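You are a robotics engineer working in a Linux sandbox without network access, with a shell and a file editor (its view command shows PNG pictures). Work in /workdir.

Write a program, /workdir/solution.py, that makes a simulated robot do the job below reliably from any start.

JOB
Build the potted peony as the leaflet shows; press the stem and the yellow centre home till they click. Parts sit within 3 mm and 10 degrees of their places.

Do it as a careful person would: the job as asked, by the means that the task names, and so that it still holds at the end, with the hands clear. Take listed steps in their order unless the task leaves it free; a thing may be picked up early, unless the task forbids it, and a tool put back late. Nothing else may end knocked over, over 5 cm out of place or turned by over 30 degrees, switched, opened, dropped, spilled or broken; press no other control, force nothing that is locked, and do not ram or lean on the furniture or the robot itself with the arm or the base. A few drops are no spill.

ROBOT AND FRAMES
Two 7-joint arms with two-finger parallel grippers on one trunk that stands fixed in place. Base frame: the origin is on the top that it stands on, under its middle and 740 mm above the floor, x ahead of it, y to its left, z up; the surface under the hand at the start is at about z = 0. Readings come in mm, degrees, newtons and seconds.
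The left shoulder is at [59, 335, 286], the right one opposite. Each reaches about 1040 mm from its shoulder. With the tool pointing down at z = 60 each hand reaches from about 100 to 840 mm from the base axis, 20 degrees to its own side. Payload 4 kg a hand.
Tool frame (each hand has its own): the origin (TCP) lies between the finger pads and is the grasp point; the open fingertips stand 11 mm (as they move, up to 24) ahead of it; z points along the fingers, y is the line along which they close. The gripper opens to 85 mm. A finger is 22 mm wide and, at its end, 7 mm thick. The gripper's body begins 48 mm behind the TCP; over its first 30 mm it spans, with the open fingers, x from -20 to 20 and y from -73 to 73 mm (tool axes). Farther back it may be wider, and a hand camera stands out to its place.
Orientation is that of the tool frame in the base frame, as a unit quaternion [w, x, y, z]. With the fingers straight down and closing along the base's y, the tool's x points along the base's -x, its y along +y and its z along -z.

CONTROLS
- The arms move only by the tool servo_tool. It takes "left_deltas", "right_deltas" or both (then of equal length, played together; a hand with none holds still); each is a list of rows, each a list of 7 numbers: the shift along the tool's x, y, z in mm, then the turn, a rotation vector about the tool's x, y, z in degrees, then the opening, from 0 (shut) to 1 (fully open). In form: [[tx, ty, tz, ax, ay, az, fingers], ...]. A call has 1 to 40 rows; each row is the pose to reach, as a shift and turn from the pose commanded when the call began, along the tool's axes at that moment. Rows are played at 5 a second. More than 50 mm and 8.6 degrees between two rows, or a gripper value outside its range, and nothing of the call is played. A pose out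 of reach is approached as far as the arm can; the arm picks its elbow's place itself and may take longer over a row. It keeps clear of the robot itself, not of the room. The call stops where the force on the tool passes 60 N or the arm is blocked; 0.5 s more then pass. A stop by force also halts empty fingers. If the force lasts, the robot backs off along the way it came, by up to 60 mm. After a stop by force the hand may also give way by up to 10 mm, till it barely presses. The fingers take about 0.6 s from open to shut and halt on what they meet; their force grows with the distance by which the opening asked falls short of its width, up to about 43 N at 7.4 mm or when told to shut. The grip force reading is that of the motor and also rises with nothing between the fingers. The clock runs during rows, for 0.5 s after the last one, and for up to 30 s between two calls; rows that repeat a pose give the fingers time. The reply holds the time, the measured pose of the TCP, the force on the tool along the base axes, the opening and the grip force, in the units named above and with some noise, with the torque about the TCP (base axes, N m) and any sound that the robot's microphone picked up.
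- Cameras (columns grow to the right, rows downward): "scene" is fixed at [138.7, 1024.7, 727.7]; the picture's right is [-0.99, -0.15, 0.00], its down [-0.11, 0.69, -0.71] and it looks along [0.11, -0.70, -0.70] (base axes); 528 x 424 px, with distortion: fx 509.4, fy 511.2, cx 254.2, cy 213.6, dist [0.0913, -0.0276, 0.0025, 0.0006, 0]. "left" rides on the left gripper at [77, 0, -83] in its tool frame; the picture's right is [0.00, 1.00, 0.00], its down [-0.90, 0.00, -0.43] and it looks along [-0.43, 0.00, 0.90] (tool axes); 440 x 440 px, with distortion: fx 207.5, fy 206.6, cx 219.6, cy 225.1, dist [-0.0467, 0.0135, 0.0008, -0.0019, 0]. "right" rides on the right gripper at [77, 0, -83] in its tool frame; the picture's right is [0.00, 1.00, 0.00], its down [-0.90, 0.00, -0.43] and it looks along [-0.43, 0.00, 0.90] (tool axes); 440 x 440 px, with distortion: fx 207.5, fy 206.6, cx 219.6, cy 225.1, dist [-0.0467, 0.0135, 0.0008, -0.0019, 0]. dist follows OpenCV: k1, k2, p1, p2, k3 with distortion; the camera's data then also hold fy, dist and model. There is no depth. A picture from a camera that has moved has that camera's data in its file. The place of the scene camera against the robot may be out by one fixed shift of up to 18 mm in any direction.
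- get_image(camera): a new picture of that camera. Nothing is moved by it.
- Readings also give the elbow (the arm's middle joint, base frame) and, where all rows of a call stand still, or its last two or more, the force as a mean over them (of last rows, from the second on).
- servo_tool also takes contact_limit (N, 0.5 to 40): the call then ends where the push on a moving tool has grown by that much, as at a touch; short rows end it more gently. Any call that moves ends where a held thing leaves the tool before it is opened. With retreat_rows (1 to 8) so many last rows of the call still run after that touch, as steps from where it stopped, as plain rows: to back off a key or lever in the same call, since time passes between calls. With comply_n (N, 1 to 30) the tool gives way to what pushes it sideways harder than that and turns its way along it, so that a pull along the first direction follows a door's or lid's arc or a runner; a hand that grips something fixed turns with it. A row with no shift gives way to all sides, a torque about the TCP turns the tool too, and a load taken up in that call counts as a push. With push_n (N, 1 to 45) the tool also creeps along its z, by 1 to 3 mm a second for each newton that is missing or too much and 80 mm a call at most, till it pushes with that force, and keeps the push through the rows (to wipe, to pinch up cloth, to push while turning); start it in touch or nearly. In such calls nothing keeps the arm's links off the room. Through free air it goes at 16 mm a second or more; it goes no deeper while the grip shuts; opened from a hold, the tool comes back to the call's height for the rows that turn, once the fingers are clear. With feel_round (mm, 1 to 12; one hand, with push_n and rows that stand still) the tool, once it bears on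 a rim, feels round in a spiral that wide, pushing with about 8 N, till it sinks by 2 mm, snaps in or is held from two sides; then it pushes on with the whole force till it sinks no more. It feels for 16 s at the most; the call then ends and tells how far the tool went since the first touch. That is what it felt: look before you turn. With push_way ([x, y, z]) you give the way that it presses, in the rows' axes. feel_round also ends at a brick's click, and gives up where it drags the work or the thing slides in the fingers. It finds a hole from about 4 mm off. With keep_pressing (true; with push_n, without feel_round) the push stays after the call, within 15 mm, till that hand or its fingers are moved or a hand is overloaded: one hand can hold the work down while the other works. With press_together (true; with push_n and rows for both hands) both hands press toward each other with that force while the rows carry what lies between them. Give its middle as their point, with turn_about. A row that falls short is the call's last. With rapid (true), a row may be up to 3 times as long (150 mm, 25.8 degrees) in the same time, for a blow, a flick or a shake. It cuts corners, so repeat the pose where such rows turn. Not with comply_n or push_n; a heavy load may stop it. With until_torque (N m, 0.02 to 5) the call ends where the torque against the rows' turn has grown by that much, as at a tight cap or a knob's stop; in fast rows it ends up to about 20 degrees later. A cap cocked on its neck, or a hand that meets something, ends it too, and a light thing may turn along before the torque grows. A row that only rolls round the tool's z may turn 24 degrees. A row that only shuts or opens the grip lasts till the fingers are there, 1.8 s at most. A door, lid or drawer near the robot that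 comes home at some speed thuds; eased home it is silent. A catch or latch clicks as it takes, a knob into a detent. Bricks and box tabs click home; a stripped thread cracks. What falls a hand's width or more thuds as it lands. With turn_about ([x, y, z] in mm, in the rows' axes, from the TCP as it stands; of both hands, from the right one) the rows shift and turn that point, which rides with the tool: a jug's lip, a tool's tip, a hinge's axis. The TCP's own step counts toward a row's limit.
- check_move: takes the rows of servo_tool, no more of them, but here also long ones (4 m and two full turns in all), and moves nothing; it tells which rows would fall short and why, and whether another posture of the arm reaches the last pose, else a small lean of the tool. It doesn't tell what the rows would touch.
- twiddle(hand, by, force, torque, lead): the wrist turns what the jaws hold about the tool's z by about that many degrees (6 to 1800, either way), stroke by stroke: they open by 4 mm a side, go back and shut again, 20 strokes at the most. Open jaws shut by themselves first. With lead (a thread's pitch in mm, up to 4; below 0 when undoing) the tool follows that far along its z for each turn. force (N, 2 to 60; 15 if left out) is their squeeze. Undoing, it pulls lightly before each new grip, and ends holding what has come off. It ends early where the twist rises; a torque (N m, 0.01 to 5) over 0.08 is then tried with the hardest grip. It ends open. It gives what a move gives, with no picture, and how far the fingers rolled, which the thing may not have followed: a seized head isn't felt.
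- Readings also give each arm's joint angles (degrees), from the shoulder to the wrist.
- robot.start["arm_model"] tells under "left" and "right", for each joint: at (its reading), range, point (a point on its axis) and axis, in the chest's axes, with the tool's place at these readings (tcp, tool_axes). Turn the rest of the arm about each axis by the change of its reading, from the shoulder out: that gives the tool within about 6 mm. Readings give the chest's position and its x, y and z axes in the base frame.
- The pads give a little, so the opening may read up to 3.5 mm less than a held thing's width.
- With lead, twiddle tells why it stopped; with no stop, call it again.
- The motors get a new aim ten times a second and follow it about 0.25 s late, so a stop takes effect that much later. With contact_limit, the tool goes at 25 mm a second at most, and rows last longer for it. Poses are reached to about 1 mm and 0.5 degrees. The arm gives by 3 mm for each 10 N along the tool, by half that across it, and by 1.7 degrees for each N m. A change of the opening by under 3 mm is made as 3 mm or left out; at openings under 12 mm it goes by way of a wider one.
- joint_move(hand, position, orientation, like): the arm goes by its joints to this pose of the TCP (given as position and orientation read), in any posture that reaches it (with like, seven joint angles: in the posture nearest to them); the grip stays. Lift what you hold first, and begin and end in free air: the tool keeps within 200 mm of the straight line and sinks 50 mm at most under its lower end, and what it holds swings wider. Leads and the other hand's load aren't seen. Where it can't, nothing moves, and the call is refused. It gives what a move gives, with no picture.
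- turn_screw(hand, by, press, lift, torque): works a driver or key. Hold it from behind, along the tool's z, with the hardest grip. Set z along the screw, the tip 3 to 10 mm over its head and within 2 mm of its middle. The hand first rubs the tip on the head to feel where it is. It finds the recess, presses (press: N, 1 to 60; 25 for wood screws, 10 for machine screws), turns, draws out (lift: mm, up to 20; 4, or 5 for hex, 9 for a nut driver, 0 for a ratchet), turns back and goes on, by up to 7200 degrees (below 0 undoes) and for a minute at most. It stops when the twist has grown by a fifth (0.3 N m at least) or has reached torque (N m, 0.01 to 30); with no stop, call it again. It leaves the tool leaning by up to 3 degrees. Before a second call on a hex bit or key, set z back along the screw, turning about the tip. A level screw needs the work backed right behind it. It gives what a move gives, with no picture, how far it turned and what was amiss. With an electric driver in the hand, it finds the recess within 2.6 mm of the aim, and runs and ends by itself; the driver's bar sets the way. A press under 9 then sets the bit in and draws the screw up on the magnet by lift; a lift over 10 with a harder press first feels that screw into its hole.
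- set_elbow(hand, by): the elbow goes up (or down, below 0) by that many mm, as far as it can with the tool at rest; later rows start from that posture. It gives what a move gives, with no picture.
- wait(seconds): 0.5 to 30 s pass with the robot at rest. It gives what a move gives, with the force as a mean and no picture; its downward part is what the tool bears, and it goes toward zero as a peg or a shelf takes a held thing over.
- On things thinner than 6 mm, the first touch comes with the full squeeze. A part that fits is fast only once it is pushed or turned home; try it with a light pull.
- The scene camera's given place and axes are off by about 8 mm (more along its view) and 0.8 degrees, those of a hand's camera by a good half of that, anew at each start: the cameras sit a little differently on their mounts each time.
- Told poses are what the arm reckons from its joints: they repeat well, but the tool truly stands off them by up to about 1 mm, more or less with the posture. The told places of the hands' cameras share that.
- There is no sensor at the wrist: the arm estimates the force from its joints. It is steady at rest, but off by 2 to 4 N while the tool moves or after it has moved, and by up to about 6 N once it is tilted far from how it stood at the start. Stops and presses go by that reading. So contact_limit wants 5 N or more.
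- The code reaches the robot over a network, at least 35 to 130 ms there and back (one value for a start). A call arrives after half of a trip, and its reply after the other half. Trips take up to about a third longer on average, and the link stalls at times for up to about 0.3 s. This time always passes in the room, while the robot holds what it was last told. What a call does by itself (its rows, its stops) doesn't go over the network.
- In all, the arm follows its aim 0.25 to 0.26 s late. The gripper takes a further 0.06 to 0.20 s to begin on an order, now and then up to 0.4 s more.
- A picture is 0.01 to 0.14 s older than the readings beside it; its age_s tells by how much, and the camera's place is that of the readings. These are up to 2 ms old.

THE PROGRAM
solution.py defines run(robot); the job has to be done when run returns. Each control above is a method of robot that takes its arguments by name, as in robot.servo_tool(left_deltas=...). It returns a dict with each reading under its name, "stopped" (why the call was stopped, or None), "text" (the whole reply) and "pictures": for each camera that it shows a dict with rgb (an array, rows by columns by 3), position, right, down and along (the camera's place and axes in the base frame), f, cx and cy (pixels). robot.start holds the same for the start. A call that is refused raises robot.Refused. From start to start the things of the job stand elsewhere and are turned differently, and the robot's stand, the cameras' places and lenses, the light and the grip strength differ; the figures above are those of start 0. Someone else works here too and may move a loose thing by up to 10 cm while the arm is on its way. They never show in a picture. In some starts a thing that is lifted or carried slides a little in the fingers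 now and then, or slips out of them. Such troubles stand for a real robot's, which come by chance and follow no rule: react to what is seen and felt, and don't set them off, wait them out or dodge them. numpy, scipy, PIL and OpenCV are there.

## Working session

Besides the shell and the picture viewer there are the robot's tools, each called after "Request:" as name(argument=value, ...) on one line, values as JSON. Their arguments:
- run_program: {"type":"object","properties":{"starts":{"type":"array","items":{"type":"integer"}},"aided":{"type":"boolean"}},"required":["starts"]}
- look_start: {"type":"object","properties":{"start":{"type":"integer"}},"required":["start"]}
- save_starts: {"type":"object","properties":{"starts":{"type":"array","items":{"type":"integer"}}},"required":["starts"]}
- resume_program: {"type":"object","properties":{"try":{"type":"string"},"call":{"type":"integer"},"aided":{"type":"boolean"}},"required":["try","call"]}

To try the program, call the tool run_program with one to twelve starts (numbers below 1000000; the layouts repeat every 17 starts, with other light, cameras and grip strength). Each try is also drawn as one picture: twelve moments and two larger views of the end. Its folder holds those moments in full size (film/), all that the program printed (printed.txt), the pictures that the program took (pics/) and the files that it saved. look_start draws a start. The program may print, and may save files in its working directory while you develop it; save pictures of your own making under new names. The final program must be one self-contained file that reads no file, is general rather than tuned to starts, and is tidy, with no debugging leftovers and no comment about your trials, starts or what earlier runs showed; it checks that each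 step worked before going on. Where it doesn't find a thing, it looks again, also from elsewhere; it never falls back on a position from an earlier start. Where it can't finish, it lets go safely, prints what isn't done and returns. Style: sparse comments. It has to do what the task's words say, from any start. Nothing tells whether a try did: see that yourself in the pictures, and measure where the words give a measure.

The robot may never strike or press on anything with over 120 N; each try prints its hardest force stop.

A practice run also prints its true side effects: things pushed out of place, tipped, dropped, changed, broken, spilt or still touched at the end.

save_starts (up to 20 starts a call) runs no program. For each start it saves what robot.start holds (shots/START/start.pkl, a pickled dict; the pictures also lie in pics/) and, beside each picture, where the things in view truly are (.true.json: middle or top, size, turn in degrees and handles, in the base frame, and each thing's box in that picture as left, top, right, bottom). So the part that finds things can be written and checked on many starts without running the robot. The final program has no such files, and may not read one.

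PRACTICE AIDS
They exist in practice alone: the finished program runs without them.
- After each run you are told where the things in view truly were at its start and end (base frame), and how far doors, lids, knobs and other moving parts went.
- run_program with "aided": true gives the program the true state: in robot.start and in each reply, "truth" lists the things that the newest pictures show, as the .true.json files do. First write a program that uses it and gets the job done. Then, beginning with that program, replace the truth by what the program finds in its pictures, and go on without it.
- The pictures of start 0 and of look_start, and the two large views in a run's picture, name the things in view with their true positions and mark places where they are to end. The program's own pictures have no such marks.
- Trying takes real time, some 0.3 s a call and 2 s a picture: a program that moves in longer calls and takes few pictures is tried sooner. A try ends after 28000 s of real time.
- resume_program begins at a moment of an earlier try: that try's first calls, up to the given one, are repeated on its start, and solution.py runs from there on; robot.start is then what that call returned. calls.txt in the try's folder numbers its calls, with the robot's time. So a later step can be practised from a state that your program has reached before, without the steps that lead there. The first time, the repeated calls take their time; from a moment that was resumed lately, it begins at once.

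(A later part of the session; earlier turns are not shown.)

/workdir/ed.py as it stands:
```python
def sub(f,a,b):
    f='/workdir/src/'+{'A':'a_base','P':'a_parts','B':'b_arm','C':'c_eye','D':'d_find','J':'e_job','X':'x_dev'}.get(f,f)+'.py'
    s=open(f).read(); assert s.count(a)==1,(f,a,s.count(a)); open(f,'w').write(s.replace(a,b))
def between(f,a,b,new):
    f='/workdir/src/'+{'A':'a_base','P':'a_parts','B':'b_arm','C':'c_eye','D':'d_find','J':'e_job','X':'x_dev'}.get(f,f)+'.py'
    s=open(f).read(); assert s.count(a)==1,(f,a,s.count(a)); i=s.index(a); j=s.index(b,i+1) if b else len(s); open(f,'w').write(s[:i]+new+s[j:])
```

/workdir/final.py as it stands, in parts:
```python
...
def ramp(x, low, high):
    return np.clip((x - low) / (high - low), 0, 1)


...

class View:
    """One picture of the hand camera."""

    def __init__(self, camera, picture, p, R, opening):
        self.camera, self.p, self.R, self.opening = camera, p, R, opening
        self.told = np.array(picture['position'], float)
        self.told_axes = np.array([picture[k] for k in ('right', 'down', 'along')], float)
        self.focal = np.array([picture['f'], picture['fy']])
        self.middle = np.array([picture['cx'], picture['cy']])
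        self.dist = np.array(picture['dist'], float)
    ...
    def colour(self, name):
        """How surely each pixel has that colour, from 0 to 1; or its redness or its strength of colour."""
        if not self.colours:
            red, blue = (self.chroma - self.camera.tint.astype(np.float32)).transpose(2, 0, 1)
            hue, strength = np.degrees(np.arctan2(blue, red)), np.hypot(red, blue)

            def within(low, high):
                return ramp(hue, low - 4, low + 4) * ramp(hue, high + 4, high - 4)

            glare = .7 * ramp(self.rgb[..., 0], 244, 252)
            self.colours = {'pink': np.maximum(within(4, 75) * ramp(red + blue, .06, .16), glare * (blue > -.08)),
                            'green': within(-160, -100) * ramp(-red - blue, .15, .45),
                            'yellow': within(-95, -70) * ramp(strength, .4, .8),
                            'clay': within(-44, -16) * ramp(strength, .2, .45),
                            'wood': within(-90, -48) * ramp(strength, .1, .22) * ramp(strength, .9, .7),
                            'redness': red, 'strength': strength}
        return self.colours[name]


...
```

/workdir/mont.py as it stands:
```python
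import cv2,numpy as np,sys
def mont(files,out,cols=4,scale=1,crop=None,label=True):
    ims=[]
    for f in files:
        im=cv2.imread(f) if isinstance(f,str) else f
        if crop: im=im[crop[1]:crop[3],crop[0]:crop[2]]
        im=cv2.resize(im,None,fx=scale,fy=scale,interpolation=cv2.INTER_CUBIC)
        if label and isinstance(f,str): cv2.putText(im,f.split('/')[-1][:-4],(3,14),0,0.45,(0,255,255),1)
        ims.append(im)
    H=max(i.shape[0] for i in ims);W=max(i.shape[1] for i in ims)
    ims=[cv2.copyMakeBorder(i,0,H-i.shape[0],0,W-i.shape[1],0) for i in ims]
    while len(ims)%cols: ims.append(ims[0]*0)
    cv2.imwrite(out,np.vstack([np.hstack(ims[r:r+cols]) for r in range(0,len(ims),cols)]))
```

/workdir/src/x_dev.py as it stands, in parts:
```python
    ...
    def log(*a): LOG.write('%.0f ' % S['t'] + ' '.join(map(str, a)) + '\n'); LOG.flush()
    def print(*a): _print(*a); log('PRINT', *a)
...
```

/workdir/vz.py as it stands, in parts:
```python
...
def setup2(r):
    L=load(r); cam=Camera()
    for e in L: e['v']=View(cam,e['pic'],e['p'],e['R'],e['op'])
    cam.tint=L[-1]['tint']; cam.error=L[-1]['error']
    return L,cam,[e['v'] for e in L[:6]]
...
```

```bash
cd /workdir; cat src/e_job.py
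```

```text
def grasp_pose(thing, place, heading, tilt):
    _, height, behind, opening = thing.grasp
    R = tool(heading, tilt)
    return at(place, height) - behind * level(heading) - R @ [11, 0, finger_tip(opening)], R


def rescue_pose(rest, heading, tilt):
    """The grip on a fallen thing; a ring that is too wide for the jaws is taken near its rim."""
    _, along, width = rest.way
    R, spanned = tool(heading, tilt), min(width, 77)
    spot = rest.located(along * UP) - np.sqrt(width ** 2 - spanned ** 2) / 2 * level(heading)
    corner = [np.clip(tilt / 3, -11, 11), 0, finger_tip(spanned - 4)]
    return at(spot, max(spot[2] - 8, 2)) - R @ corner, R


class Table:
    """The arm, its camera and what is known of the table."""

    def __init__(self, robot):
        self.robot, self.arm, self.camera = robot, Arm(robot, 'left'), Camera()
        self.places, self.background = {}, {}
        self.leaflets, self.clutter, self.spots, self.failed = [], [], [], []
        self.planted, self.built = False, []

    @property
    def seat(self):
        return COLLAR + sum(part.hub for part in self.built)

    @property
    def loose(self):
        return [part for part in PARTS if part not in self.built]

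    def look(self):
        picture = self.robot.get_image(camera='left')['pictures']['left']
        return View(self.camera, picture, self.arm.p, self.arm.R, self.arm.opening)

    def obstacles(self, *without):
        """Everything that the hand has to keep off; things, 'plant' and 'surroundings' may be left out."""
        rows = self.leaflets + [[*place, *thing.size] for thing, place in self.places.items() if thing not in without]
        rows += [] if 'surroundings' in without else ROBOT + self.clutter
        holder = POT if self.planted else BLOCK
        if holder in self.places and STEM not in without:
            rows.append([*self.places[holder], 10, TIP if self.planted else 201])
        foot = COLLAR
        for part in self.built if 'plant' not in without else ():
            rows.append([*self.places[POT], part.size[0], foot + part.size[1]])
            foot += part.hub
        return np.array(rows, float).reshape(-1, 4)

    def merit(self, poses, obstacles, opening):
        """How much room the poses leave, to the obstacles and in the joints; those that failed count less."""
        room = min(self.arm.posture(p, R)[1] for p, R in poses)
        clear = min(self.arm.clearance(p, R, obstacles, opening) for p, R in poses)
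        p, R = poses[0]
        failures = sum(np.linalg.norm(p - q) < 25 and np.trace(R.T @ S) > 2.85 for q, S in self.failed)
        return min(room, 20) + 4 * min(room, 4) + min(clear, 30) + 3 * min(clear, 8) - 15 * failures

    def choose(self, poses, obstacles, opening, preferred):
        """The best heading for poses given as a function of it."""
        azimuth = bearing(poses(0)[0][0] - self.arm.shoulder)
        return azimuth + max(range(-320, -35, 8), key=lambda turned: self.merit(poses(azimuth + turned), obstacles, opening)
                             - abs(turned - preferred) / 30 - max(abs(turned + 180) - 105, 0) / 3)

    def look_from(self, p, R):
        """Takes a picture from this pose, or from higher up where something is in the way."""
        obstacles = self.obstacles()
        self.arm.travel(self.arm.freed(p, R, obstacles), R, obstacles)
        return self.look()

    def look_at(self, target, heading, tilt=10., back=55., above=175.):
        R = tool(heading, tilt)
        return self.look_from(target - back * level(heading) + above * UP - R @ CAMERA_AT, R)

    def azimuth(self, place):
        return bearing(at(place, 0) - self.arm.shoulder)

    def rise(self, z=350.):
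        """Takes the hand straight up; returns whether it got there."""
        arm = self.arm
        R = arm.R @ turn('y', min(tilt_of(arm.R), 0))
        return arm.p[2] > z - 1 or not arm.play(arm.line(at(arm.p, z), R, 35))

    def survey(self, stations):
        self.rise()
        views = []
        for x, y, z, heading in stations:
            self.arm.travel(np.array([x, y, z]) - tool(heading) @ CAMERA_AT, tool(heading), self.obstacles())
            views.append(self.look())
        return views

    def update(self, views, middle=TABLE_MIDDLE, half=TABLE_HALF):
        """Notes where the things that are still to be used show in the views; returns those."""
        things = self.loose + ([] if self.planted else [POT, BLOCK])
        taken = [[*self.places[t], t.size[0] + 8] for t in (POT, BLOCK) if t not in things and t in self.places]
        found = find_things(views, things, middle, half, taken)
        self.places.update(found)
        return found

    def search(self, thing):
        """Looks all over the table for an upright thing whose place isn't known."""
        for stations in SURVEYS:
            if thing not in self.places:
                self.update(self.survey(stations))
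        if thing not in self.places:
            raise Trouble(f'the {thing.name} is not to be seen')
        return self.places[thing]

    def examine(self, thing, place):
        """Looks at a place from three sides; returns how the thing lies there, or None."""
        self.places.pop(thing, None)
        views = [self.look_at(at(place, 10), self.azimuth(place) + turned, 10, 95, 120 + thing.size[0])
                 for turned in (-280, -180, -80)]
        rest = find_rest(views, thing, place, self.obstacles('surroundings', thing))
        return rest and find_rest(views, thing, rest.place, self.obstacles('surroundings', thing))

    def trace(self, thing):
        """Looks all over the table for a thing that may have fallen; returns how it lies, or None."""
        lost = self.places.pop(thing, self.arm.p)
        for stations in SURVEYS:
            views = self.survey(stations)
            self.update(views)
            places = [self.places.pop(thing)] if thing in self.places else []
            known = self.obstacles('surroundings', thing)
            strays = find_strays(views, thing, known, self.background[thing.colour])
            places += sorted(strays, key=lambda place: apart(place, lost))[:3]
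            places += [place for _, place in candidates(views, thing, TABLE_MIDDLE, TABLE_HALF, known[:, :3])[:2]]
            for place in places:
                rest = self.examine(thing, place)
                if rest:
                    return rest
        return None

    def prepare(self):
        """Parks the other arm, maps the table and calibrates the camera."""
        right = Arm(self.robot, 'right')
        right.move(at(right.p, max(right.p[2], 380)))
        right.travel(*right.pose([330, -55, 380, -60, 0]), np.empty((0, 4)))
        views = self.survey(SURVEYS[0])
        self.camera.balance(views)
        self.update(views)
        groups = []
        for thing, place in self.places.items():
            hub = at(place, thing.hub)
            holes = [(view, *find_hole(view, hub, 16)) for view in steepest(views, hub)[:3] if thing.hub]
            groups.append([(view, hole) for view, hole, contrast in holes if contrast > .3])
        self.camera.calibrate(groups)
        self.update(views)
        self.leaflets = find_leaflets(views)
        if not self.leaflets or len(self.places) < len(PARTS) + 2:
            more = self.survey(SURVEYS[1])
            views += more
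            self.update(views)
            self.leaflets = self.leaflets or find_leaflets(more)
        self.search(POT)
        self.spots = list(self.places.values())
        self.arm.wall = min([row[0] + 177 for row in self.leaflets], default=max(x for x, _ in self.spots) + 130)
        self.clutter = find_clutter(views, self.obstacles('surroundings').tolist() + ROBOT)
        self.background = {part.colour: colour_map(views, part.colour, self.obstacles('surroundings')) for part in PARTS[::4]}
        self.sight_socket()

    def sight_socket(self):
        sightings = []
        for turned, tilt, back in ((-280, 0, 0), (-280, 25, 110), (-180, 0, 0), (-180, 25, 95), (-80, 25, 110), (-80, 0, 0)):
            socket = at(self.search(POT), POT.hub)
            view = self.look_at(socket, self.azimuth(socket) + turned, tilt, back, 170 - back / 3)
            hole, contrast = find_hole(view, socket, 15)
            if contrast > .5:
                sightings.append((view, hole))
            else:
                self.update([view], socket, 140)
                self.camera.calibrate([sightings])
                sightings = []
        self.camera.calibrate([sightings])
        if sightings:
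            self.places[POT] = find_hole(*sightings[-1], 8)[0][:2]


class Builder(Table):
    """The steps of the job."""

    def __init__(self, robot):
        super().__init__(robot)
        self.carried = None     # the thing in the fingers, the pose it was taken at, and its bulk
        self.dropped = False

    def holding(self, width):
        if self.arm.opening < width - 4:
            raise Trouble('it has left the fingers')

    def unshifted(self, hold):
        self.holding(hold.width)
        if abs(self.arm.opening - hold.width) > 1.7:
            raise Trouble(f'the {hold.thing.name} has turned in the fingers')

    def let_go(self):
        """Sets down what is held where it was taken from, and takes the hand up."""
        arm, carried, self.carried = self.arm, self.carried, None
        try:
            if carried:
                thing, p, R, load = carried
                self.dropped = self.dropped or arm.opening < 5
                if arm.opening > 5:
                    arm.travel(p + 45 * UP, R, self.obstacles(thing), load)
                    arm.feel(p - 5 * UP, R)
                    self.dropped = self.dropped or arm.opening < 5 or arm.p[2] > p[2] + 8
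        except Trouble:
            self.dropped = True
        arm.grip(max(arm.asked, arm.opening + 8, 22))
        arm.play(arm.line(arm.p + 40 * UP, None, 12))
        if self.rise():
            arm.untwist(tool(self.azimuth(arm.p) - 180))

    def persist(self, step, *things):
        for _ in range(10):
            try:
                return step(*things)
            except Trouble as trouble:
                print('Again:', trouble)
                self.let_go()
        raise Unfinished('a step keeps failing')

    def grip_fallen(self, rest):
        """Lifts a fallen thing; returns the tilt that rights it (or, if it lies awkwardly, keeps it so) and its points."""
        arm, thing = self.arm, rest.thing
        opening = min(rest.way[2] + 22, 85)
        obstacles = self.obstacles(thing)
        headings = range(0, 360, 10) if rest.slant > 135 else [rest.toward + 180]
        ways = [(heading, tilt, max(tilt - rest.slant, -72)) for heading in headings for tilt in (47, 40, 33)]
        ways += [(rest.toward + turned, 0, 0) for turned in (0, 180)]
        heading, tilt, righted = max(ways, key=lambda way: self.merit([rescue_pose(rest, *way[:2])], obstacles, opening) + way[1])
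        p, R = rescue_pose(rest, heading, tilt)
        self.failed.append((p, R))
        arm.grip(opening)
        arm.travel(p + 40 * UP, R, obstacles)
        arm.settle(p + 35 * UP, R)
        arm.feel(p, R)
        arm.grip(0)
        if arm.opening < 5:
            raise Trouble(f'the {thing.name} is not between the fingers')
        points = (rest.located(np.vstack([body for _, body in solids(thing)])) - arm.p) @ R
        self.carried = thing, arm.p, R, np.c_[points[::4], np.ones(len(points[::4]))]
        arm.move(arm.p + 30 * UP, R, step=12)
        return righted, points

    def set_down(self, thing, tilt, points):
        """Puts the held thing on a free spot with the hand at that tilt; returns the spot."""
        arm, obstacles = self.arm, self.obstacles(thing)

        def pose(spot, turned):
            R = tool(self.azimuth(spot) + turned, tilt)
            return at(spot - (R @ points.mean(axis=0))[:2], -(points @ R[2]).min()), R

        def away(p, R):
            return p + (2 * thing.size[0] + 15) * (tilt < 0) * np.cross(R[:, 1], UP) + 20 * UP, R

        def worth(way):
            p, R = pose(*way)
            regrips = [(p, R @ turn('z', half) @ turn('y', -40)) for half in (0, 180) if tilt == 0]
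            gaps = np.linalg.norm((points[::4] @ R.T + p)[:, None, :2] - obstacles[:, :2], axis=2) - obstacles[:, 2]
            return (self.merit([(p, R), away(p, R), *regrips], obstacles, 60)
                    + min(gaps.min(), 60) / 2 + 5 * min(gaps.min() - 15, 0))

        spots = np.unique([np.round((a + b) / 60) * 30 for a in self.spots for b in self.spots], axis=0)
        spot, turned = max(((spot, turned) for spot in spots for turned in (-280, -260, -100, -80)), key=worth)
        p, R = pose(spot, turned)
        self.failed.append((p, R))
        arm.travel(p + 25 * UP, R, obstacles, self.carried[3])
        arm.settle(p + 20 * UP, R)
        self.holding(9)
        arm.feel(p - UP, R, force=5)
        self.carried = None
        arm.grip(arm.opening + 10)
        arm.move(*away(arm.p, R), step=8)
        arm.move(arm.p + 50 * UP)
        return spot

    def stand_up(self, thing):
        """Finds a part that has fallen and turns it upright."""
        rest = self.trace(thing)
        for _ in range(4):
            if rest is None:
                raise Trouble(f'the {thing.name} is not to be seen')
            if abs(rest.slant) < 25:
                self.places[thing], self.dropped = rest.place, False
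                return
            rest = self.examine(thing, self.set_down(thing, *self.grip_fallen(rest))) or self.trace(thing)
        raise Trouble(f'the {thing.name} does not stay upright')

    def take_stem(self):
        """Draws the stem from its holder; returns its foot in the tool frame."""
        arm = self.arm
        place = self.search(BLOCK)
        arm.grip(30)
        heading = self.choose(lambda h: [(at(place, STEM_GRIP), tool(h))] + [
            (at(place, 255) + side * level(h + 90), tool(h)) for side in (-55, 55)], self.obstacles(STEM), 30, -100)
        R, views = tool(heading), []
        for side in (-55, 55):
            arm.travel(at(place, 255) + side * level(heading + 90), R, self.obstacles())
            arm.untwist()
            views.append(self.look())
        spot = find_stem(views, place, np.arange(120, 190, 5.), 25)
        if spot is None:
            del self.places[BLOCK]
            self.dropped = apart(self.update(views, place, 140).get(BLOCK, place + 99), place) < 10
            raise Trouble('the stem is not where it was')
        self.places[BLOCK] = spot
        arm.move(at(spot, 240), R)
        arm.settle(at(spot, 235), R)
        if arm.feel(at(spot, STEM_GRIP), R, step=5):
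            raise Trouble('the fingers met the stem')
        arm.grip(0)
        if not 5 < arm.opening < 11:
            raise Trouble('the stem is not between the fingers')
        self.carried = STEM, arm.p, R, [[0, 0, z, 12] for z in (40, 80, 120, 160)]
        arm.move(arm.p + 55 * UP, R, step=12)
        return np.array([0, 0, STEM_HANG])

    def take_fallen_stem(self):
        """Takes the stem from the table by its top; returns its foot in the tool frame."""
        rest = self.trace(STEM)
        if rest is None:
            self.dropped = False
            raise Trouble('the stem does not lie on the table')
        tilt, points = self.grip_fallen(rest)
        if tilt == 0:
            self.set_down(STEM, tilt, points)
            raise Trouble('the stem lay awkwardly')
        return points[:24].mean(axis=0) * [1, 0, 1], tilt

    def aim_stem(self, socket, heading):
        """Looks at the socket from both sides; returns it, and where the stem's foot shows in the tool frame."""
        arm, R, load = self.arm, tool(heading), self.carried[3]
        holes = []
        for side in (-85, 85):
            p = at(socket, 290) + side * level(heading + 90)
            obstacles = self.obstacles(STEM)
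            arm.travel(arm.freed(p, R, obstacles, load), R, obstacles, load)
            self.holding(STEM.width)
            view = self.look()
            holes.append(find_axis(view, POT, socket, 12))
        if any(hole is None for hole in holes) or apart(*holes) > 2.5:
            self.update([view], socket, 150)
            return None, None
        return np.mean(holes, axis=0), stem_foot(view)

    def plant(self):
        """Puts the stem into the socket and presses it home."""
        arm = self.arm
        foot, tilt = self.take_fallen_stem() if self.dropped else (self.take_stem(), 0)
        for shift in (0, 0, 3, -3, 6, -6):
            place = self.places[POT]
            heading = self.choose(lambda h: [(at(place, 222), tool(h, tilt))] + [
                (at(place, 290) + side * level(h + 90), tool(h)) for side in (-85, 85)], self.obstacles(STEM), 10, -100)
            socket, seen = self.aim_stem(at(place, POT.hub), heading)
            if socket is None:
                continue
            if not self.dropped and seen is not None and abs(seen[0] - foot[0]) > 3:
                foot, tilt = seen * [1, 0, 1], np.degrees(np.arctan2(seen[0], seen[2]))
            self.places[POT] = socket[:2]
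            R = tool(heading, tilt)
            over = socket + shift * level(heading) - R @ foot
            arm.move(at(arm.p, max(arm.p[2], over[2] + 30)), R)
            arm.move(over + 18 * UP, R)
            arm.settle(over + 12 * UP, R)
            arm.heard = ''
            arm.feel(over - 40 * UP, R, force=7)
            if arm.p[2] < over[2] - 16 and arm.press(44):
                self.planted, self.carried, self.dropped = True, None, False
                arm.grip(30)
                arm.play(arm.line(arm.p - 70 * R[:, 2], R, 30))
                return
            arm.move(at(arm.p, over[2] + 25), R, step=10)
        raise Trouble('the stem does not go home')

    def pick(self, thing):
        """Takes an upright part from the table; returns its hold."""
        arm, usual, opening = self.arm, thing.grasp[0], thing.grasp[3]
        place, obstacles = self.places[thing], self.obstacles(thing)
        ways = [(self.choose(lambda h: [grasp_pose(thing, place, h, tilt)], obstacles, opening, -120), tilt)
                for tilt in ([usual, 45] if thing.size[0] < 30 else [usual])]
        heading, tilt = max(ways, key=lambda way: self.merit([grasp_pose(thing, place, *way)], obstacles, opening)
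                            + 25 * (way[1] == usual))
        arm.grip(opening)
        above = self.look_at(at(place, thing.hub), heading)
        arm.untwist()
        del self.places[thing]
        if apart(self.update([above], place, 130).get(thing, place + 99), place) > 12:
            raise Trouble(f'the {thing.name} is not where it was')
        first = find_axis(above, thing, self.places[thing], 10)
        if first is None:
            self.dropped = True
            raise Trouble(f'the {thing.name} does not stand upright')
        lift = (thing.size[1] - thing.grasp[1] + 12) * UP
        self.failed.append(grasp_pose(thing, first, heading, tilt))
        p, R = grasp_pose(thing, first, heading, usual)
        arm.travel(p + lift if tilt == usual else arm.freed(p + lift, R, self.obstacles(thing)), R, self.obstacles(thing))
        near = self.look()
        second = find_axis(near, thing, first, 5)
        if second is None or apart(first, second) > 3:
            raise Trouble(f'the {thing.name} has moved or does not stand upright')
        if thing.hub:
            self.camera.calibrate([[(above, first), (near, second)]])
        spots = [find_axis(above, thing, first, 3), find_axis(near, thing, second, 3)]
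        place = self.places[thing] = np.mean([spot for spot in spots if spot is not None] or [second], axis=0)[:2]
        p, R = grasp_pose(thing, place, heading, tilt)
        if tilt != usual:
            arm.travel(p + lift, R, self.obstacles(thing))
        arm.settle(p + lift, R)
        arm.feel(p, R)
        if arm.p[2] > p[2] + 4:
            self.dropped = True
            raise Trouble(f'the fingers met the {thing.name}')
        arm.grip(0)
        if abs(arm.opening - thing.width) > (3 if thing.width < 30 else 7):
            raise Trouble(f'the {thing.name} is not between the fingers')
        self.failed.pop()
        hold = Hold(self.look(), thing, at(place, 0))
        self.carried = thing, arm.p, R, hold.load
        arm.move(arm.p + 35 * UP, R, step=12)
        self.holding(hold.width)
        return hold

    def thread_pose(self, hold, heading, z, ahead=0., side=0.):
        """The pose that holds the part upright with its foot on the stem's axis at height z."""
        R = tool(heading, hold.tilt + np.clip(hold.slide[3], -3, 9))
        return at(self.places[POT], z) + ahead * level(heading) + side * level(heading + 90) - R @ hold.foot, R

    def aim(self, hold):
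        """Carries the part to the plant and measures the stem and the part's seat in the fingers."""
        arm = self.arm
        for attempt in range(4):
            heading = self.choose(lambda h: [self.thread_pose(hold, h, z, 0, side) for z, side in
                                             ((self.seat, 0), (275, -70), (275, 70))],
                                  self.obstacles(hold.thing, POT, STEM, 'plant'), hold.width, -110 - 25 * attempt)
            views = []
            for side in sorted((-70, 70), key=lambda side: apart(self.thread_pose(hold, heading, 0, 0, side)[0], arm.p)):
                arm.travel(*self.thread_pose(hold, heading, 282, 0, side), self.obstacles(hold.thing), hold.load)
                self.unshifted(hold)
                views.append(self.look())
            heights = np.linspace(max(self.seat + 4, 210), 245, 8)
            for reach in (12, 115):
                axis = find_stem(views, self.places[POT], heights, reach)
                if axis is not None:
                    moved, self.places[POT] = apart(axis, self.places[POT]), axis
                    if moved < 12:
                        hold.follow(views)
                        return heading
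                    break
        raise Trouble('the stem is not to be seen')

    def thread(self, hold):
        """Guides the part over the tip and down to its seat, and lets go; returns whether the seat was felt."""
        arm, thing = self.arm, hold.thing
        heading = self.aim(hold)
        by_rim = thing.width > 30
        lowest = self.seat + (8 if by_rim else -3)
        arm.move(*self.thread_pose(hold, heading, TIP + 20))
        for ahead in [0] if by_rim else [0, 2.5, -2.5]:
            arm.move(*self.thread_pose(hold, heading, TIP + 12, ahead), step=8)
            self.unshifted(hold)
            hold.follow([self.look()])
            arm.settle(*self.thread_pose(hold, heading, TIP + 8, ahead))
            arm.heard = ''
            touched = arm.feel(*self.thread_pose(hold, heading, lowest, ahead), step=5)
            foot = (arm.p + arm.R @ hold.foot)[2]
            if foot < TIP - (5 if thing is CENTRE else 7):
                break
        else:
            arm.move(*self.thread_pose(hold, heading, TIP + 25), step=8)
            raise Trouble(f'the {thing.name} does not go over the tip')
        if touched and foot > self.seat + 12:
            touched = arm.feel(*self.thread_pose(hold, heading, lowest, ahead), step=5)
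            foot = (arm.p + arm.R @ hold.foot)[2]
        self.carried, self.dropped = None, True
        arm.grip(arm.opening + 6)
        arm.move(arm.p + 18 * UP - 5 * level(heading), step=10)
        arm.move(arm.p - 60 * arm.R[:, 2])
        self.rise(310)
        return touched and abs(foot - self.seat) < 3 and 'thud' not in arm.heard

    def stack_height(self):
        """Feels down along the stem for the top of what is on it."""
        arm = self.arm

        def pose(heading, z):
            R = tool(heading, 35)
            return at(self.places[POT], z) - R @ [11, 0, finger_tip(13)], R

        heading = self.choose(lambda h: [pose(h, self.seat), pose(h, TIP + 20)], self.obstacles(POT, STEM, 'plant'), 13, -110)
        arm.grip(13)
        arm.travel(*pose(heading, TIP + 25), self.obstacles())
        arm.settle(*pose(heading, TIP + 10))
        arm.feel(*pose(heading, self.seat - 3), step=5)
        height = arm.p[2] - pose(heading, 0)[0][2]
        arm.move(*pose(heading, TIP + 25))
        return height

    def is_mounted(self, thing):
        """Checks by eye or by touch whether the part is on the stem at its place."""
        axis, top = self.places[POT], self.seat + thing.hub
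        if thing.colour == 'green':
            return abs(self.stack_height() - top) < 3
        for turned in (-110, -230):
            view = self.look_at(at(axis, top), self.azimuth(axis) + turned, 25, 105, 125)
            if thing is CENTRE:
                if view.sample(view.colour('yellow'), at(axis, top + 26) + 6 * circle(12)).mean() > .6:
                    return True
            elif stack_top(view, axis, top + np.arange(-3, 3.1, .5)).max() > .4:
                return True
        return False

    def mount(self, thing):
        """Puts a part on the stem, wherever it is now."""
        near_stem = apart(self.arm.p, self.places[POT]) < 110
        if not (self.dropped and near_stem and self.is_mounted(thing)):
            if self.dropped or thing not in self.places:
                self.stand_up(thing)
            felt = self.thread(self.pick(thing))
            if not (felt and thing is not CENTRE or self.is_mounted(thing)):
                raise Trouble(f'the {thing.name} is not on its seat')
        self.places.pop(thing, None)
        self.built.append(thing)
        self.dropped = False

    def press_centre(self):
        """Presses the yellow centre home with the shut fingertips."""
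        arm, axis = self.arm, self.places[POT]
        top = self.seat + CENTRE.size[1] + finger_tip(0)
        R = tool(self.choose(lambda h: [(at(axis, top), tool(h))], self.obstacles(POT, STEM, 'plant'), 0, -110))
        arm.grip(0)
        arm.travel(at(axis, top + 30), R, self.obstacles())
        arm.settle(at(axis, top + 15), R)
        arm.feel(at(axis, top - 3), R, step=3)
        home = arm.press(46)
        arm.move(at(axis, top + 50), R)
        if not home:
            raise Trouble('the yellow centre has not clicked')

    def build(self):
        self.persist(self.prepare)
        self.persist(self.plant)
        for thing in PARTS:
            self.persist(self.mount, thing)
        if 'snap' not in self.arm.heard:
            self.persist(self.press_centre)


def run(robot):
    builder = Builder(robot)
    try:
        builder.build()
        print('The peony is built.')
    except (Trouble, Unfinished) as trouble:
        left = ([] if builder.planted else [STEM]) + builder.loose
        print(f'Not finished, as {trouble}. Not in place:', ', '.join(t.name for t in left) or 'the centre has not clicked')
    builder.rise(380)
```

```bash
cd /workdir; cat w16.py; cat vz.py; python3 w16.py 023_start59 'small petal ring' '(154,659)'
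```

```text
from vz import *
from mont import mont
import sys
L,cam,S=setup2(sys.argv[1]); th=BY[sys.argv[2]]; P=np.array(eval(sys.argv[3]),float)
V=[e['v'] for e in L[:12]]; ims=[]
print([e['tag'] for e in L[:14]])
for v in V:
    px=v.project(at(P,15)); s=v.sees(at(P,15)[None])[0]; print(px.round(),s,v.origin.round())
    if s:
        im=v.rgb[...,::-1].astype(np.uint8).copy(); cv2.circle(im,tuple(px.astype(int)),25,(255,0,0)); ims.append(im[:300])
mont(ims,'v/a.png',cols=3,label=False)
for W in (V[:6],V[6:],V):
    g,sc=likeness(W,th,P,30); print(sc.max(),g.reshape(-1,3)[sc.argmax()],candidates(W,th,P,30))
from ld import *
exec(open('/workdir/src/a_base.py').read()); exec(open('/workdir/src/a_parts.py').read()); exec(open('/workdir/src/b_arm.py').read()); exec(open('/workdir/src/c_eye.py').read())
import os
if os.path.exists('/workdir/src/d_find.py'): exec(open('/workdir/src/d_find.py').read())
def setup(r):
    L=load(r); cam=Camera(); D={e['tag']:e for e in L}
    for e in L: e['v']=View(cam,e['pic'],e['p'],e['R'],e['op'])
    S=[e['v'] for e in L if e['tag'].startswith('survey')]; cam.balance(S)
    return L,D,cam,S
def true(e,n,T='T'):
    t=e['T'][n] if T=='T' else {x['name']:x for x in e['truth']}[n]
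    c=np.array(t['centre'],float)
    if n=='small leaf ring': c-=3.2*level(t['yaw'])
    return c
TN={'pot':'mossy clay pot','stem holder':'flower stem','stem sleeve':'green stem sleeve','calyx':'green calyx','yellow centre':'yellow flower centre'}
def tn(t): return TN.get(t.name,t.name)
def setup2(r):
    L=load(r); cam=Camera()
    for e in L: e['v']=View(cam,e['pic'],e['p'],e['R'],e['op'])
    cam.tint=L[-1]['tint']; cam.error=L[-1]['error']
    return L,cam,[e['v'] for e in L[:6]]
import re
TN['stem']='flower stem'
BY={t.name:t for t in PARTS+[STEM,POT,BLOCK]}
def examined(r):
    L,cam,S=setup2(r); lf=find_leaflets(S)
    for m in re.finditer(r'examine (.*?) \[(.*?)\].*pic (\d+)',open(f'runs/{r}/log.txt').read()):
        th=BY[m[1]]; k=int(m[3]); e=L[k-1]
        known=lf+[[*p,*BY[n].size] for n,p in e['places'].items() if n!=th.name]
        yield th,[x['v'] for x in L[k-3:k]],np.array(m[2].split(),float),np.array(known),e['T'][tn(th)]
['survey/prepare', 'survey/prepare', 'survey/prepare', 'survey/prepare', 'survey/prepare', 'survey/prepare', 'survey/prepare', 'survey/prepare', 'survey/prepare', 'survey/prepare', 'survey/prepare', 'survey/prepare', 'look_from/look_at', 'look_from/look_at']
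[108. 147.] True [362. 694. 424.]
[76. 38.] True [362. 514. 425.]
[-19. -72.] False [363. 335. 425.]
[-179.  -99.] False [364. 155. 426.]
[-265.    3.] False [366. -25. 425.]
[-146.  187.] False [263. -65. 425.]
[-141.  225.] False [472. -56. 413.]
[-112.  172.] False [292.  33. 415.]
[-120.   97.] False [481. 205. 415.]
[85. 74.] True [298. 485. 414.]
[ 22. 104.] True [478. 564. 414.]
[142. 110.] True [277. 702. 413.]
0.07212229 [159.  661.5  22. ] []
0.21340756 [156.5 661.5  22. ] []
0.17061284 [159.  661.5  22. ] []
```

View /workdir/v/a.png

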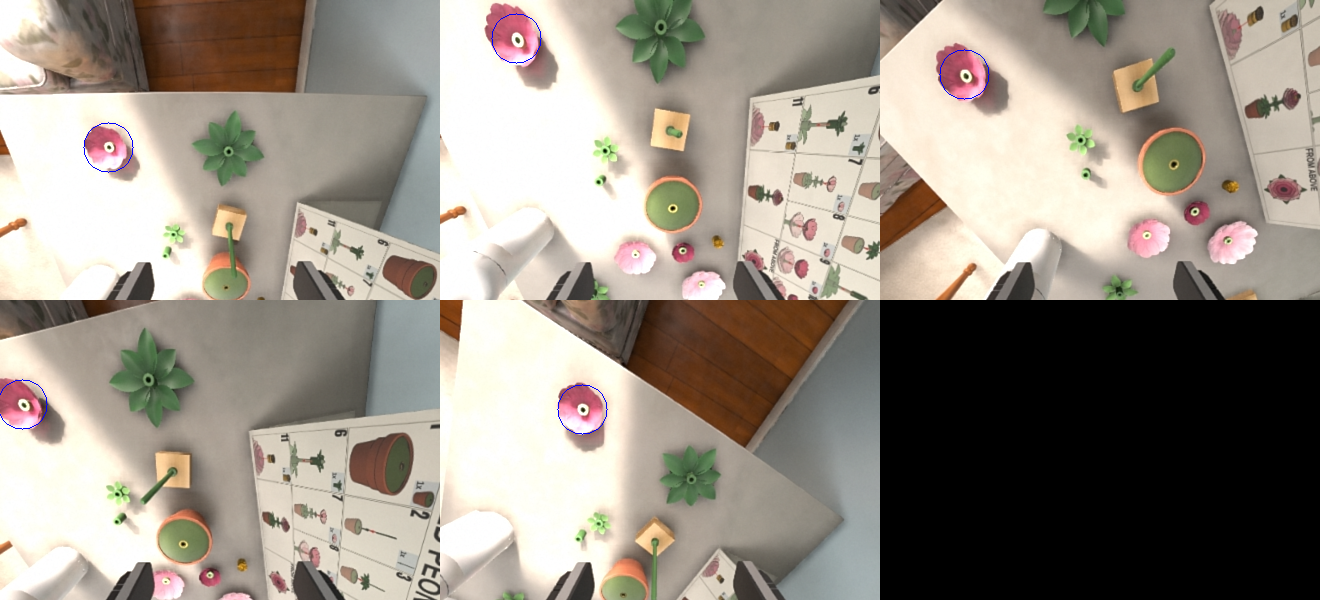

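```bash
cd /workdir; cat > w20.py <<'E'
from vz import *
from mont import mont
import sys
L,cam,S=setup2(sys.argv[1]); ims=[]
for k in eval(sys.argv[2]):
    v=L[k]['v']
    ims.append(v.rgb[:300,:,::-1].astype(np.uint8).copy())
    ims.append(cv2.cvtColor((v.colour(sys.argv[3] if len(sys.argv)>3 else 'pink')[:300]*255).astype(np.uint8),cv2.COLOR_GRAY2BGR))
mont(ims,'v/a.png',cols=4,label=False)
E
python3 w20.py 023_start59 '[0,1,9,11,52,58]'; cat w17.py; cat w19.py; ls runs | wc -l; ls runs | tail -60 | tr '\n' ' '; ls shots | tr '\n' ' '
```

```text
from vz import *
import glob,sys,os
runs=sorted(os.path.basename(os.path.dirname(f)) for pat in sys.argv[1:] for f in glob.glob(f'runs/{pat}*/log.pkl'))
seen=set()
for r in runs[::-1]:
    n=r.split('start')[1]
    if n in seen: continue
    seen.add(n)
    L,cam,S=setup2(r); T={}
    if not L[0]['truth']: continue
    for e in L[:12]:
        for t in e['truth'] or []: T.setdefault(t['name'],t)
    out=[]
    for th in PARTS:
        P=np.array(T[tn(th)]['centre'][:2],float)
        taken=[[*T[tn(o)]['centre'][:2],.8*o.size[0]] for o in PARTS+[POT,BLOCK] if o is not th]
        C=candidates(S,th,TABLE_MIDDLE,TABLE_HALF,taken)
        good=max([v for v,p in C if apart(p,P)<14],default=0); bad=max([v for v,p in C if apart(p,P)>=14],default=0)
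        red=''
        if th.redness:
            g=at(P,th.rim[1])+np.arange(14,21.1)[:,None,None]*circle(24); red='r%.2f'%mosaic(S,'redness',g)[0].mean()
        out.append('%.2f/%s%s'%(good,'%.2f'%bad if bad>0 else '    ',red))
    print('%3s'%n,' '.join(out).replace('0.','.'),flush=True)
from vz import *
import glob,sys,os
runs=sorted(os.path.basename(os.path.dirname(f)) for pat in sys.argv[1:] for f in glob.glob(f'runs/{pat}*/log.pkl'))
M={}
for r in runs:
    L,cam,S=setup2(r)
    for e in L:
        if e['tag'].startswith('look') and e['built']<9 and e['truth'] and e['t']>70:
            th=PARTS[e['built']]; t={x['name']:x for x in e['truth']}.get(tn(th))
            if t and t['centre'][2]<20 and apart(e['p'],t['centre'])<100 and t['tilt']<10:
                P=np.array(t['centre'][:2],float)
                M.setdefault(th.name,[]).append([max([v for v,p in candidates([e['v']],o,P,30) if apart(p,P)<14],default=0) if o.colour==th.colour else 0 for o in PARTS])
for k,v in M.items():
    v=np.array(v); i=PARTS.index(BY[k]); print('%-18s n=%d own min %.2f'%(k,len(v),v[:,i].min()),'least margin',(v[:,i:i+1]-v).min(0).round(2))
76
011_start12 011_start13 011_start14 011_start15 011_start16 011_start4 011_start7 011_start9 012_start17 012_start24 012_start27 012_start30 013_start17 013_start35 013_start36 013_start37 013_start38 013_start39 014_start35 014_start36 014_start37 014_start40 014_start41 014_start42 014_start43 014_start45 014_start46 014_start48 014_start49 014_start50 015_start38 015_start43 016_start38 016_start43 017_start38 017_start43 018_start38 018_start43 019_start43 020_start42 020_start43 021_start43 021_start45 022_start51 022_start52 022_start54 022_start61 022_start64 022_start65 022_start66 022_start67 023_start53 023_start55 023_start56 023_start57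 023_start58 023_start59 023_start60 023_start62 023_start63 0 1 10 11 12 13 14 15 16 2 3 4 5 6 7 8 9 
```

View /workdir/v/a.png

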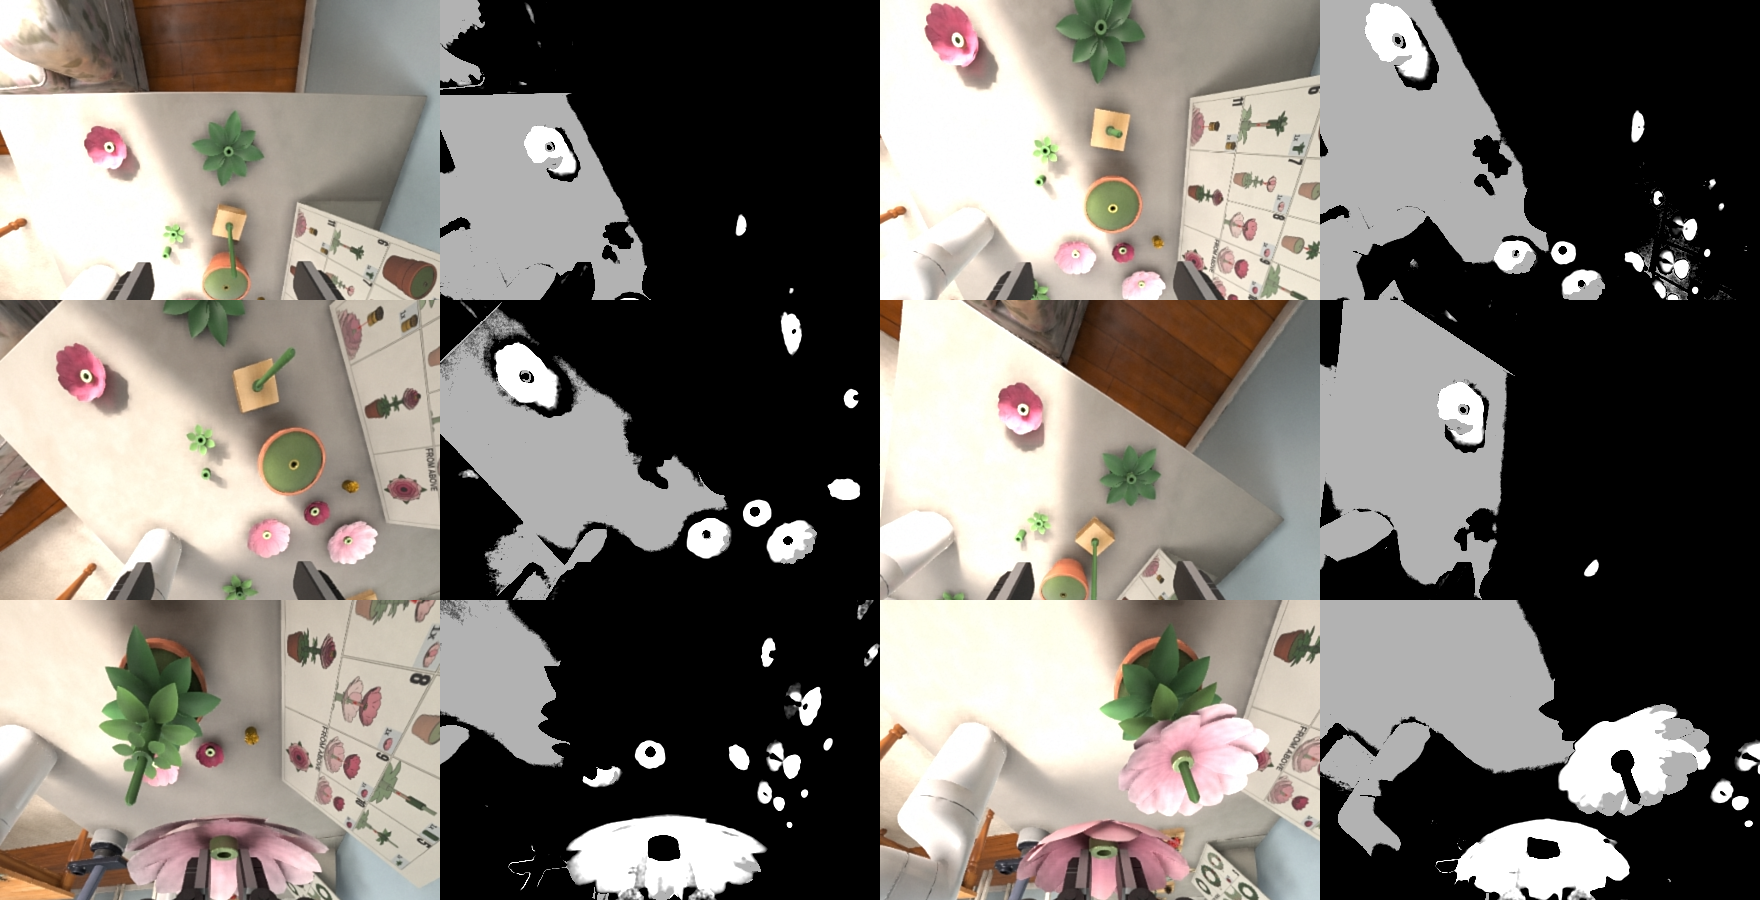

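```bash
cd /workdir; cp -r src src_v2; cat > w21.py <<'E'
from vz import *
import glob,sys,os
runs=sorted(os.path.basename(os.path.dirname(f)) for pat in sys.argv[1:] for f in glob.glob(f'runs/{pat}*/log.pkl'))
seen=set()
for r in runs[::-1]:
    n=r.split('start')[1]
    if n in seen: continue
    seen.add(n)
    L,cam,S=setup2(r); out=[]
    for k,e in enumerate(L[:80]):
        v=e['v']
        red, blue = (v.chroma - cam.tint.astype(np.float32)).transpose(2, 0, 1)
        hue=np.degrees(np.arctan2(blue, red))
        pink=ramp(hue,0,8)*ramp(hue,79,71)*ramp(red+blue,.06,.16)
        g=(v.rgb[...,0]>244)&(blue>-.08)&(pink<.7)
        lab,c=ndimage.label(ndimage.binary_closing(g))
        if not c: continue
        area=np.bincount(lab.ravel())[1:]
        ring=ndimage.grey_dilation(lab,5)*(lab==0)
        share=np.bincount(ring.ravel(),pink.ravel(),c+1)[1:]/np.maximum(np.bincount(ring.ravel(),minlength=c+1)[1:],1)
        out+=[(a,s) for a,s in zip(area,share) if a>150]
    out=np.array(out).reshape(-1,2)
    print('%3s'%n,np.histogram(out[:,1],np.arange(0,1.01,.1))[0],'big',np.histogram(out[out[:,0]>6000,1],np.arange(0,1.01,.1))[0],flush=True)
E
python3 w21.py 023 022 014 013
```

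```text
 63 [ 3  0  0  2 20  8  1  1  0  0] big [0 0 0 0 0 0 0 0 0 0]
 62 [151   2   3   2   4   6   0   0   0   0] big [7 0 0 0 0 0 0 0 0 0]
 60 [27  0  0  0 13  5  1  0  0  0] big [0 0 0 0 0 0 0 0 0 0]
 59 [249  21  11  13  28  21  10   4   1   0] big [66  9  1  0  0  0  0  0  0  0]
 58 [23  1  0  0  0  0  0  0  0  0] big [1 0 0 0 0 0 0 0 0 0]
 57 [10  0  0  0 10  4  1  0  0  0] big [0 0 0 0 0 0 0 0 0 0]
 56 [0 0 0 0 0 0 0 0 0 0] big [0 0 0 0 0 0 0 0 0 0]
 55 [10  0  0  1 14  9  6  0  0  0] big [0 0 0 0 0 0 0 0 0 0]
 53 [83 24 13  1  3 12 12 13  0  0] big [ 9 10  1  0  0  0  0  0  0  0]
 67 [134   1   0   2  10  12   4   0   0   0] big [4 0 0 0 0 0 0 0 0 0]
 66 [32  1  0  0 11 12  3  0  1  0] big [0 0 0 0 0 0 0 0 0 0]
 65 [147   3   3   3   3   2   2   0   0   0] big [9 0 0 0 0 0 0 0 0 0]
 64 [7 0 0 0 0 1 0 0 0 0] big [0 0 0 0 0 0 0 0 0 0]
 61 [99  2  4  6 15  5  8  1  1  1] big [1 0 0 0 0 0 0 0 0 0]
 54 [139  25  15   1   0   3   0   0   1   1] big [ 9 14  8  0  0  0  0  0  0  0]
 52 [19  3  1  0  0  0  0  0  0  0] big [0 0 0 0 0 0 0 0 0 0]
 51 [9 0 0 1 2 4 0 0 0 0] big [0 0 0 0 0 0 0 0 0 0]
 50 [3 0 0 0 0 0 0 0 0 0] big [0 0 0 0 0 0 0 0 0 0]
 48 [56  2  0  0  1  0  0  0  0  0] big [1 0 0 0 0 0 0 0 0 0]
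 46 [37  0  0  0  5 11  0  0  0  0] big [0 0 0 0 0 0 0 0 0 0]
 45 [110  13   3   8  11   9  22   7   6   4] big [1 2 0 0 0 0 0 0 0 0]
 43 [0 0 0 0 0 0 0 0 0 0] big [0 0 0 0 0 0 0 0 0 0]
 42 [20  1  0  1  3  0  1  0  0  0] big [0 0 0 0 0 0 0 0 0 0]
 41 [4 0 0 0 0 0 0 0 0 0] big [0 0 0 0 0 0 0 0 0 0]
 36 [6 1 0 0 0 0 0 0 0 0] big [0 0 0 0 0 0 0 0 0 0]
 35 [101   4   1   3   0   0   0   0   0   0] big [1 0 0 0 0 0 0 0 0 0]
 39 [127   6   1   1  24  12   6   4   1   1] big [1 0 0 0 0 0 0 0 0 0]
 38 [65  0  2  2 10 10  2  1  0  0] big [0 0 0 0 0 0 0 0 0 0]
 37 [92  1  6 11 11  5  6  4  2  3] big [2 0 0 0 0 0 0 0 0 0]
 17 [107   4   0   1   1   3   1   0   0   0] big [0 0 0 0 0 0 0 0 0 0]
```

```bash
cd /workdir; python3 w17.py 023 022 014 013 012 > v/before.txt 2>&1 &
cd /workdir; sleep 5; cat > t.py <<'E'
from ed import *
sub('C',"""            glare = .7 * ramp(self.rgb[..., 0], 244, 252)
            self.colours = {'pink': np.maximum(within(4, 75) * ramp(red + blue, .06, .16), glare * (blue > -.08)),
""","""            pink = within(4, 75) * ramp(red + blue, .06, .16)
            glare = enclosed((self.rgb[..., 0] > 244) & (blue > -.08) & (pink < .7), pink)
            self.colours = {'pink': np.maximum(pink, .7 * glare * ramp(self.rgb[..., 0], 244, 252)),
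""")
sub('C',"""class View:
""","""def enclosed(mask, colour):
    \"\"\"Those patches of the mask that border on the colour for a good part of their outline.\"\"\"
    labels, count = ndimage.label(ndimage.binary_closing(mask) | mask)
    borders = (ndimage.grey_dilation(labels, 5) * (labels == 0)).ravel()
    shares = np.bincount(borders, colour.ravel(), count + 1) / np.bincount(borders, minlength=count + 1).clip(1)
    return (mask * ramp(shares, .24, .34)[labels]).astype(np.float32)


class View:
""")
E
python3 t.py; python3 w17.py 023 022 014 013 012 > v/after.txt; wait; cut -c1-4,45- v/before.txt | paste - <(cut -c45- v/after.txt) | head -40;  python3 w20.py 023_start59 '[0,1,9,11,52,58]'
```

```text
 63 05r.19 .89/    r.37 .90/    r.54 .89/    r.71 .76/    	   r.19 .89/    r.37 .90/    r.54 .89/    r.71 .76/    
 62  r.23 .91/    r.40 .83/    r.49 .79/    r.68 .82/    	 r.23 .91/    r.40 .83/    r.49 .79/    r.68 .82/    
 60    r.25 .88/    r.38 .85/    r.51 .88/    r.71 .80/    	   r.25 .88/    r.38 .85/    r.51 .88/    r.71 .80/    
 59  r.21 .56/    r.35 .00/    r.53 .87/    r.74 .89/    	 r.21 .77/    r.35 .76/    r.53 .88/    r.74 .89/    
 58    r.26 .90/    r.43 .84/    r.53 .88/    r.70 .86/    	   r.26 .90/    r.43 .84/    r.53 .88/    r.70 .86/    
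	  r.24 .85/    r.39 .87/    r.56 .89/    r.72 .86/    
	   r.26 .87/    r.40 .85/    r.59 .89/    r.74 .72/    
	   r.21 .86/    r.41 .82/    r.61 .79/    r.66 .52/    
	 r.27 .89/    r.41 .81/    r.57 .90/    r.76 .88/    
	 r.25 .72/    r.38 .85/    r.55 .83/    r.71 .61/    
	   r.22 .90/    r.41 .87/    r.59 .72/    r.62 .68/    
	   r.25 .91/    r.40 .81/    r.55 .90/    r.74 .93/    
	  r.25 .88/    r.43 .84/    r.57 .93/    r.71 .63/    
	  r.22 .83/    r.41 .70/    r.61 .82/    r.76 .75/    
	  r.24 .89/    r.43 .84/    r.58 .86/    r.76 .91/    
	   r.26 .72/    r.43 .80/    r.62 .35/    r.59 .63/    
	  r.21 .90/    r.41 .87/    r.54 .89/    r.68 .74/    
	 r.25 .86/    r.38 .88/    r.55 .95/    r.74 .70/    
	   r.24 .63/    r.38 .67/    r.53 .85/    r.70 .74/    
	   r.25 .83/    r.38 .84/    r.54 .88/    r.69 .76/    
	  r.20 .79/    r.42 .77/    r.55 .89/    r.74 .87/    
	   r.24 .88/    r.40 .84/    r.58 .88/    r.76 .75/    
	 r.23 .90/    r.41 .88/    r.57 .89/    r.75 .86/    
	   r.26 .89/    r.43 .83/    r.58 .89/    r.75 .89/    
	 r.25 .90/    r.44 .83/    r.57 .85/    r.69 .93/    
	   r.26 .87/    r.45 .89/    r.60 .72/    r.61 .79/    
	   r.26 .88/    r.39 .84/    r.57 .87/    r.70 .77/    
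	 r.22 .91/    r.43 .91/    r.63 .92/    r.71 .71/    
	  r.07 .78/    r.41 .72/    r.59 .81/    r.75 .89/    
	 r.21 .90/    r.40 .81/    r.56 .85/    r.69 .67/    
	 r.24 .90/    r.41 .84/    r.57 .94/    r.74 .74/    
	 r.22 .92/    r.41 .91/    r.58 .91/    r.75 .88/    
	   r.24 .91/    r.42 .85/    r.58 .90/    r.75 .91/    bash:  9029 Killed                     python3 w17.py 023 022 014 013 012 > v/before.txt 2>&1
```

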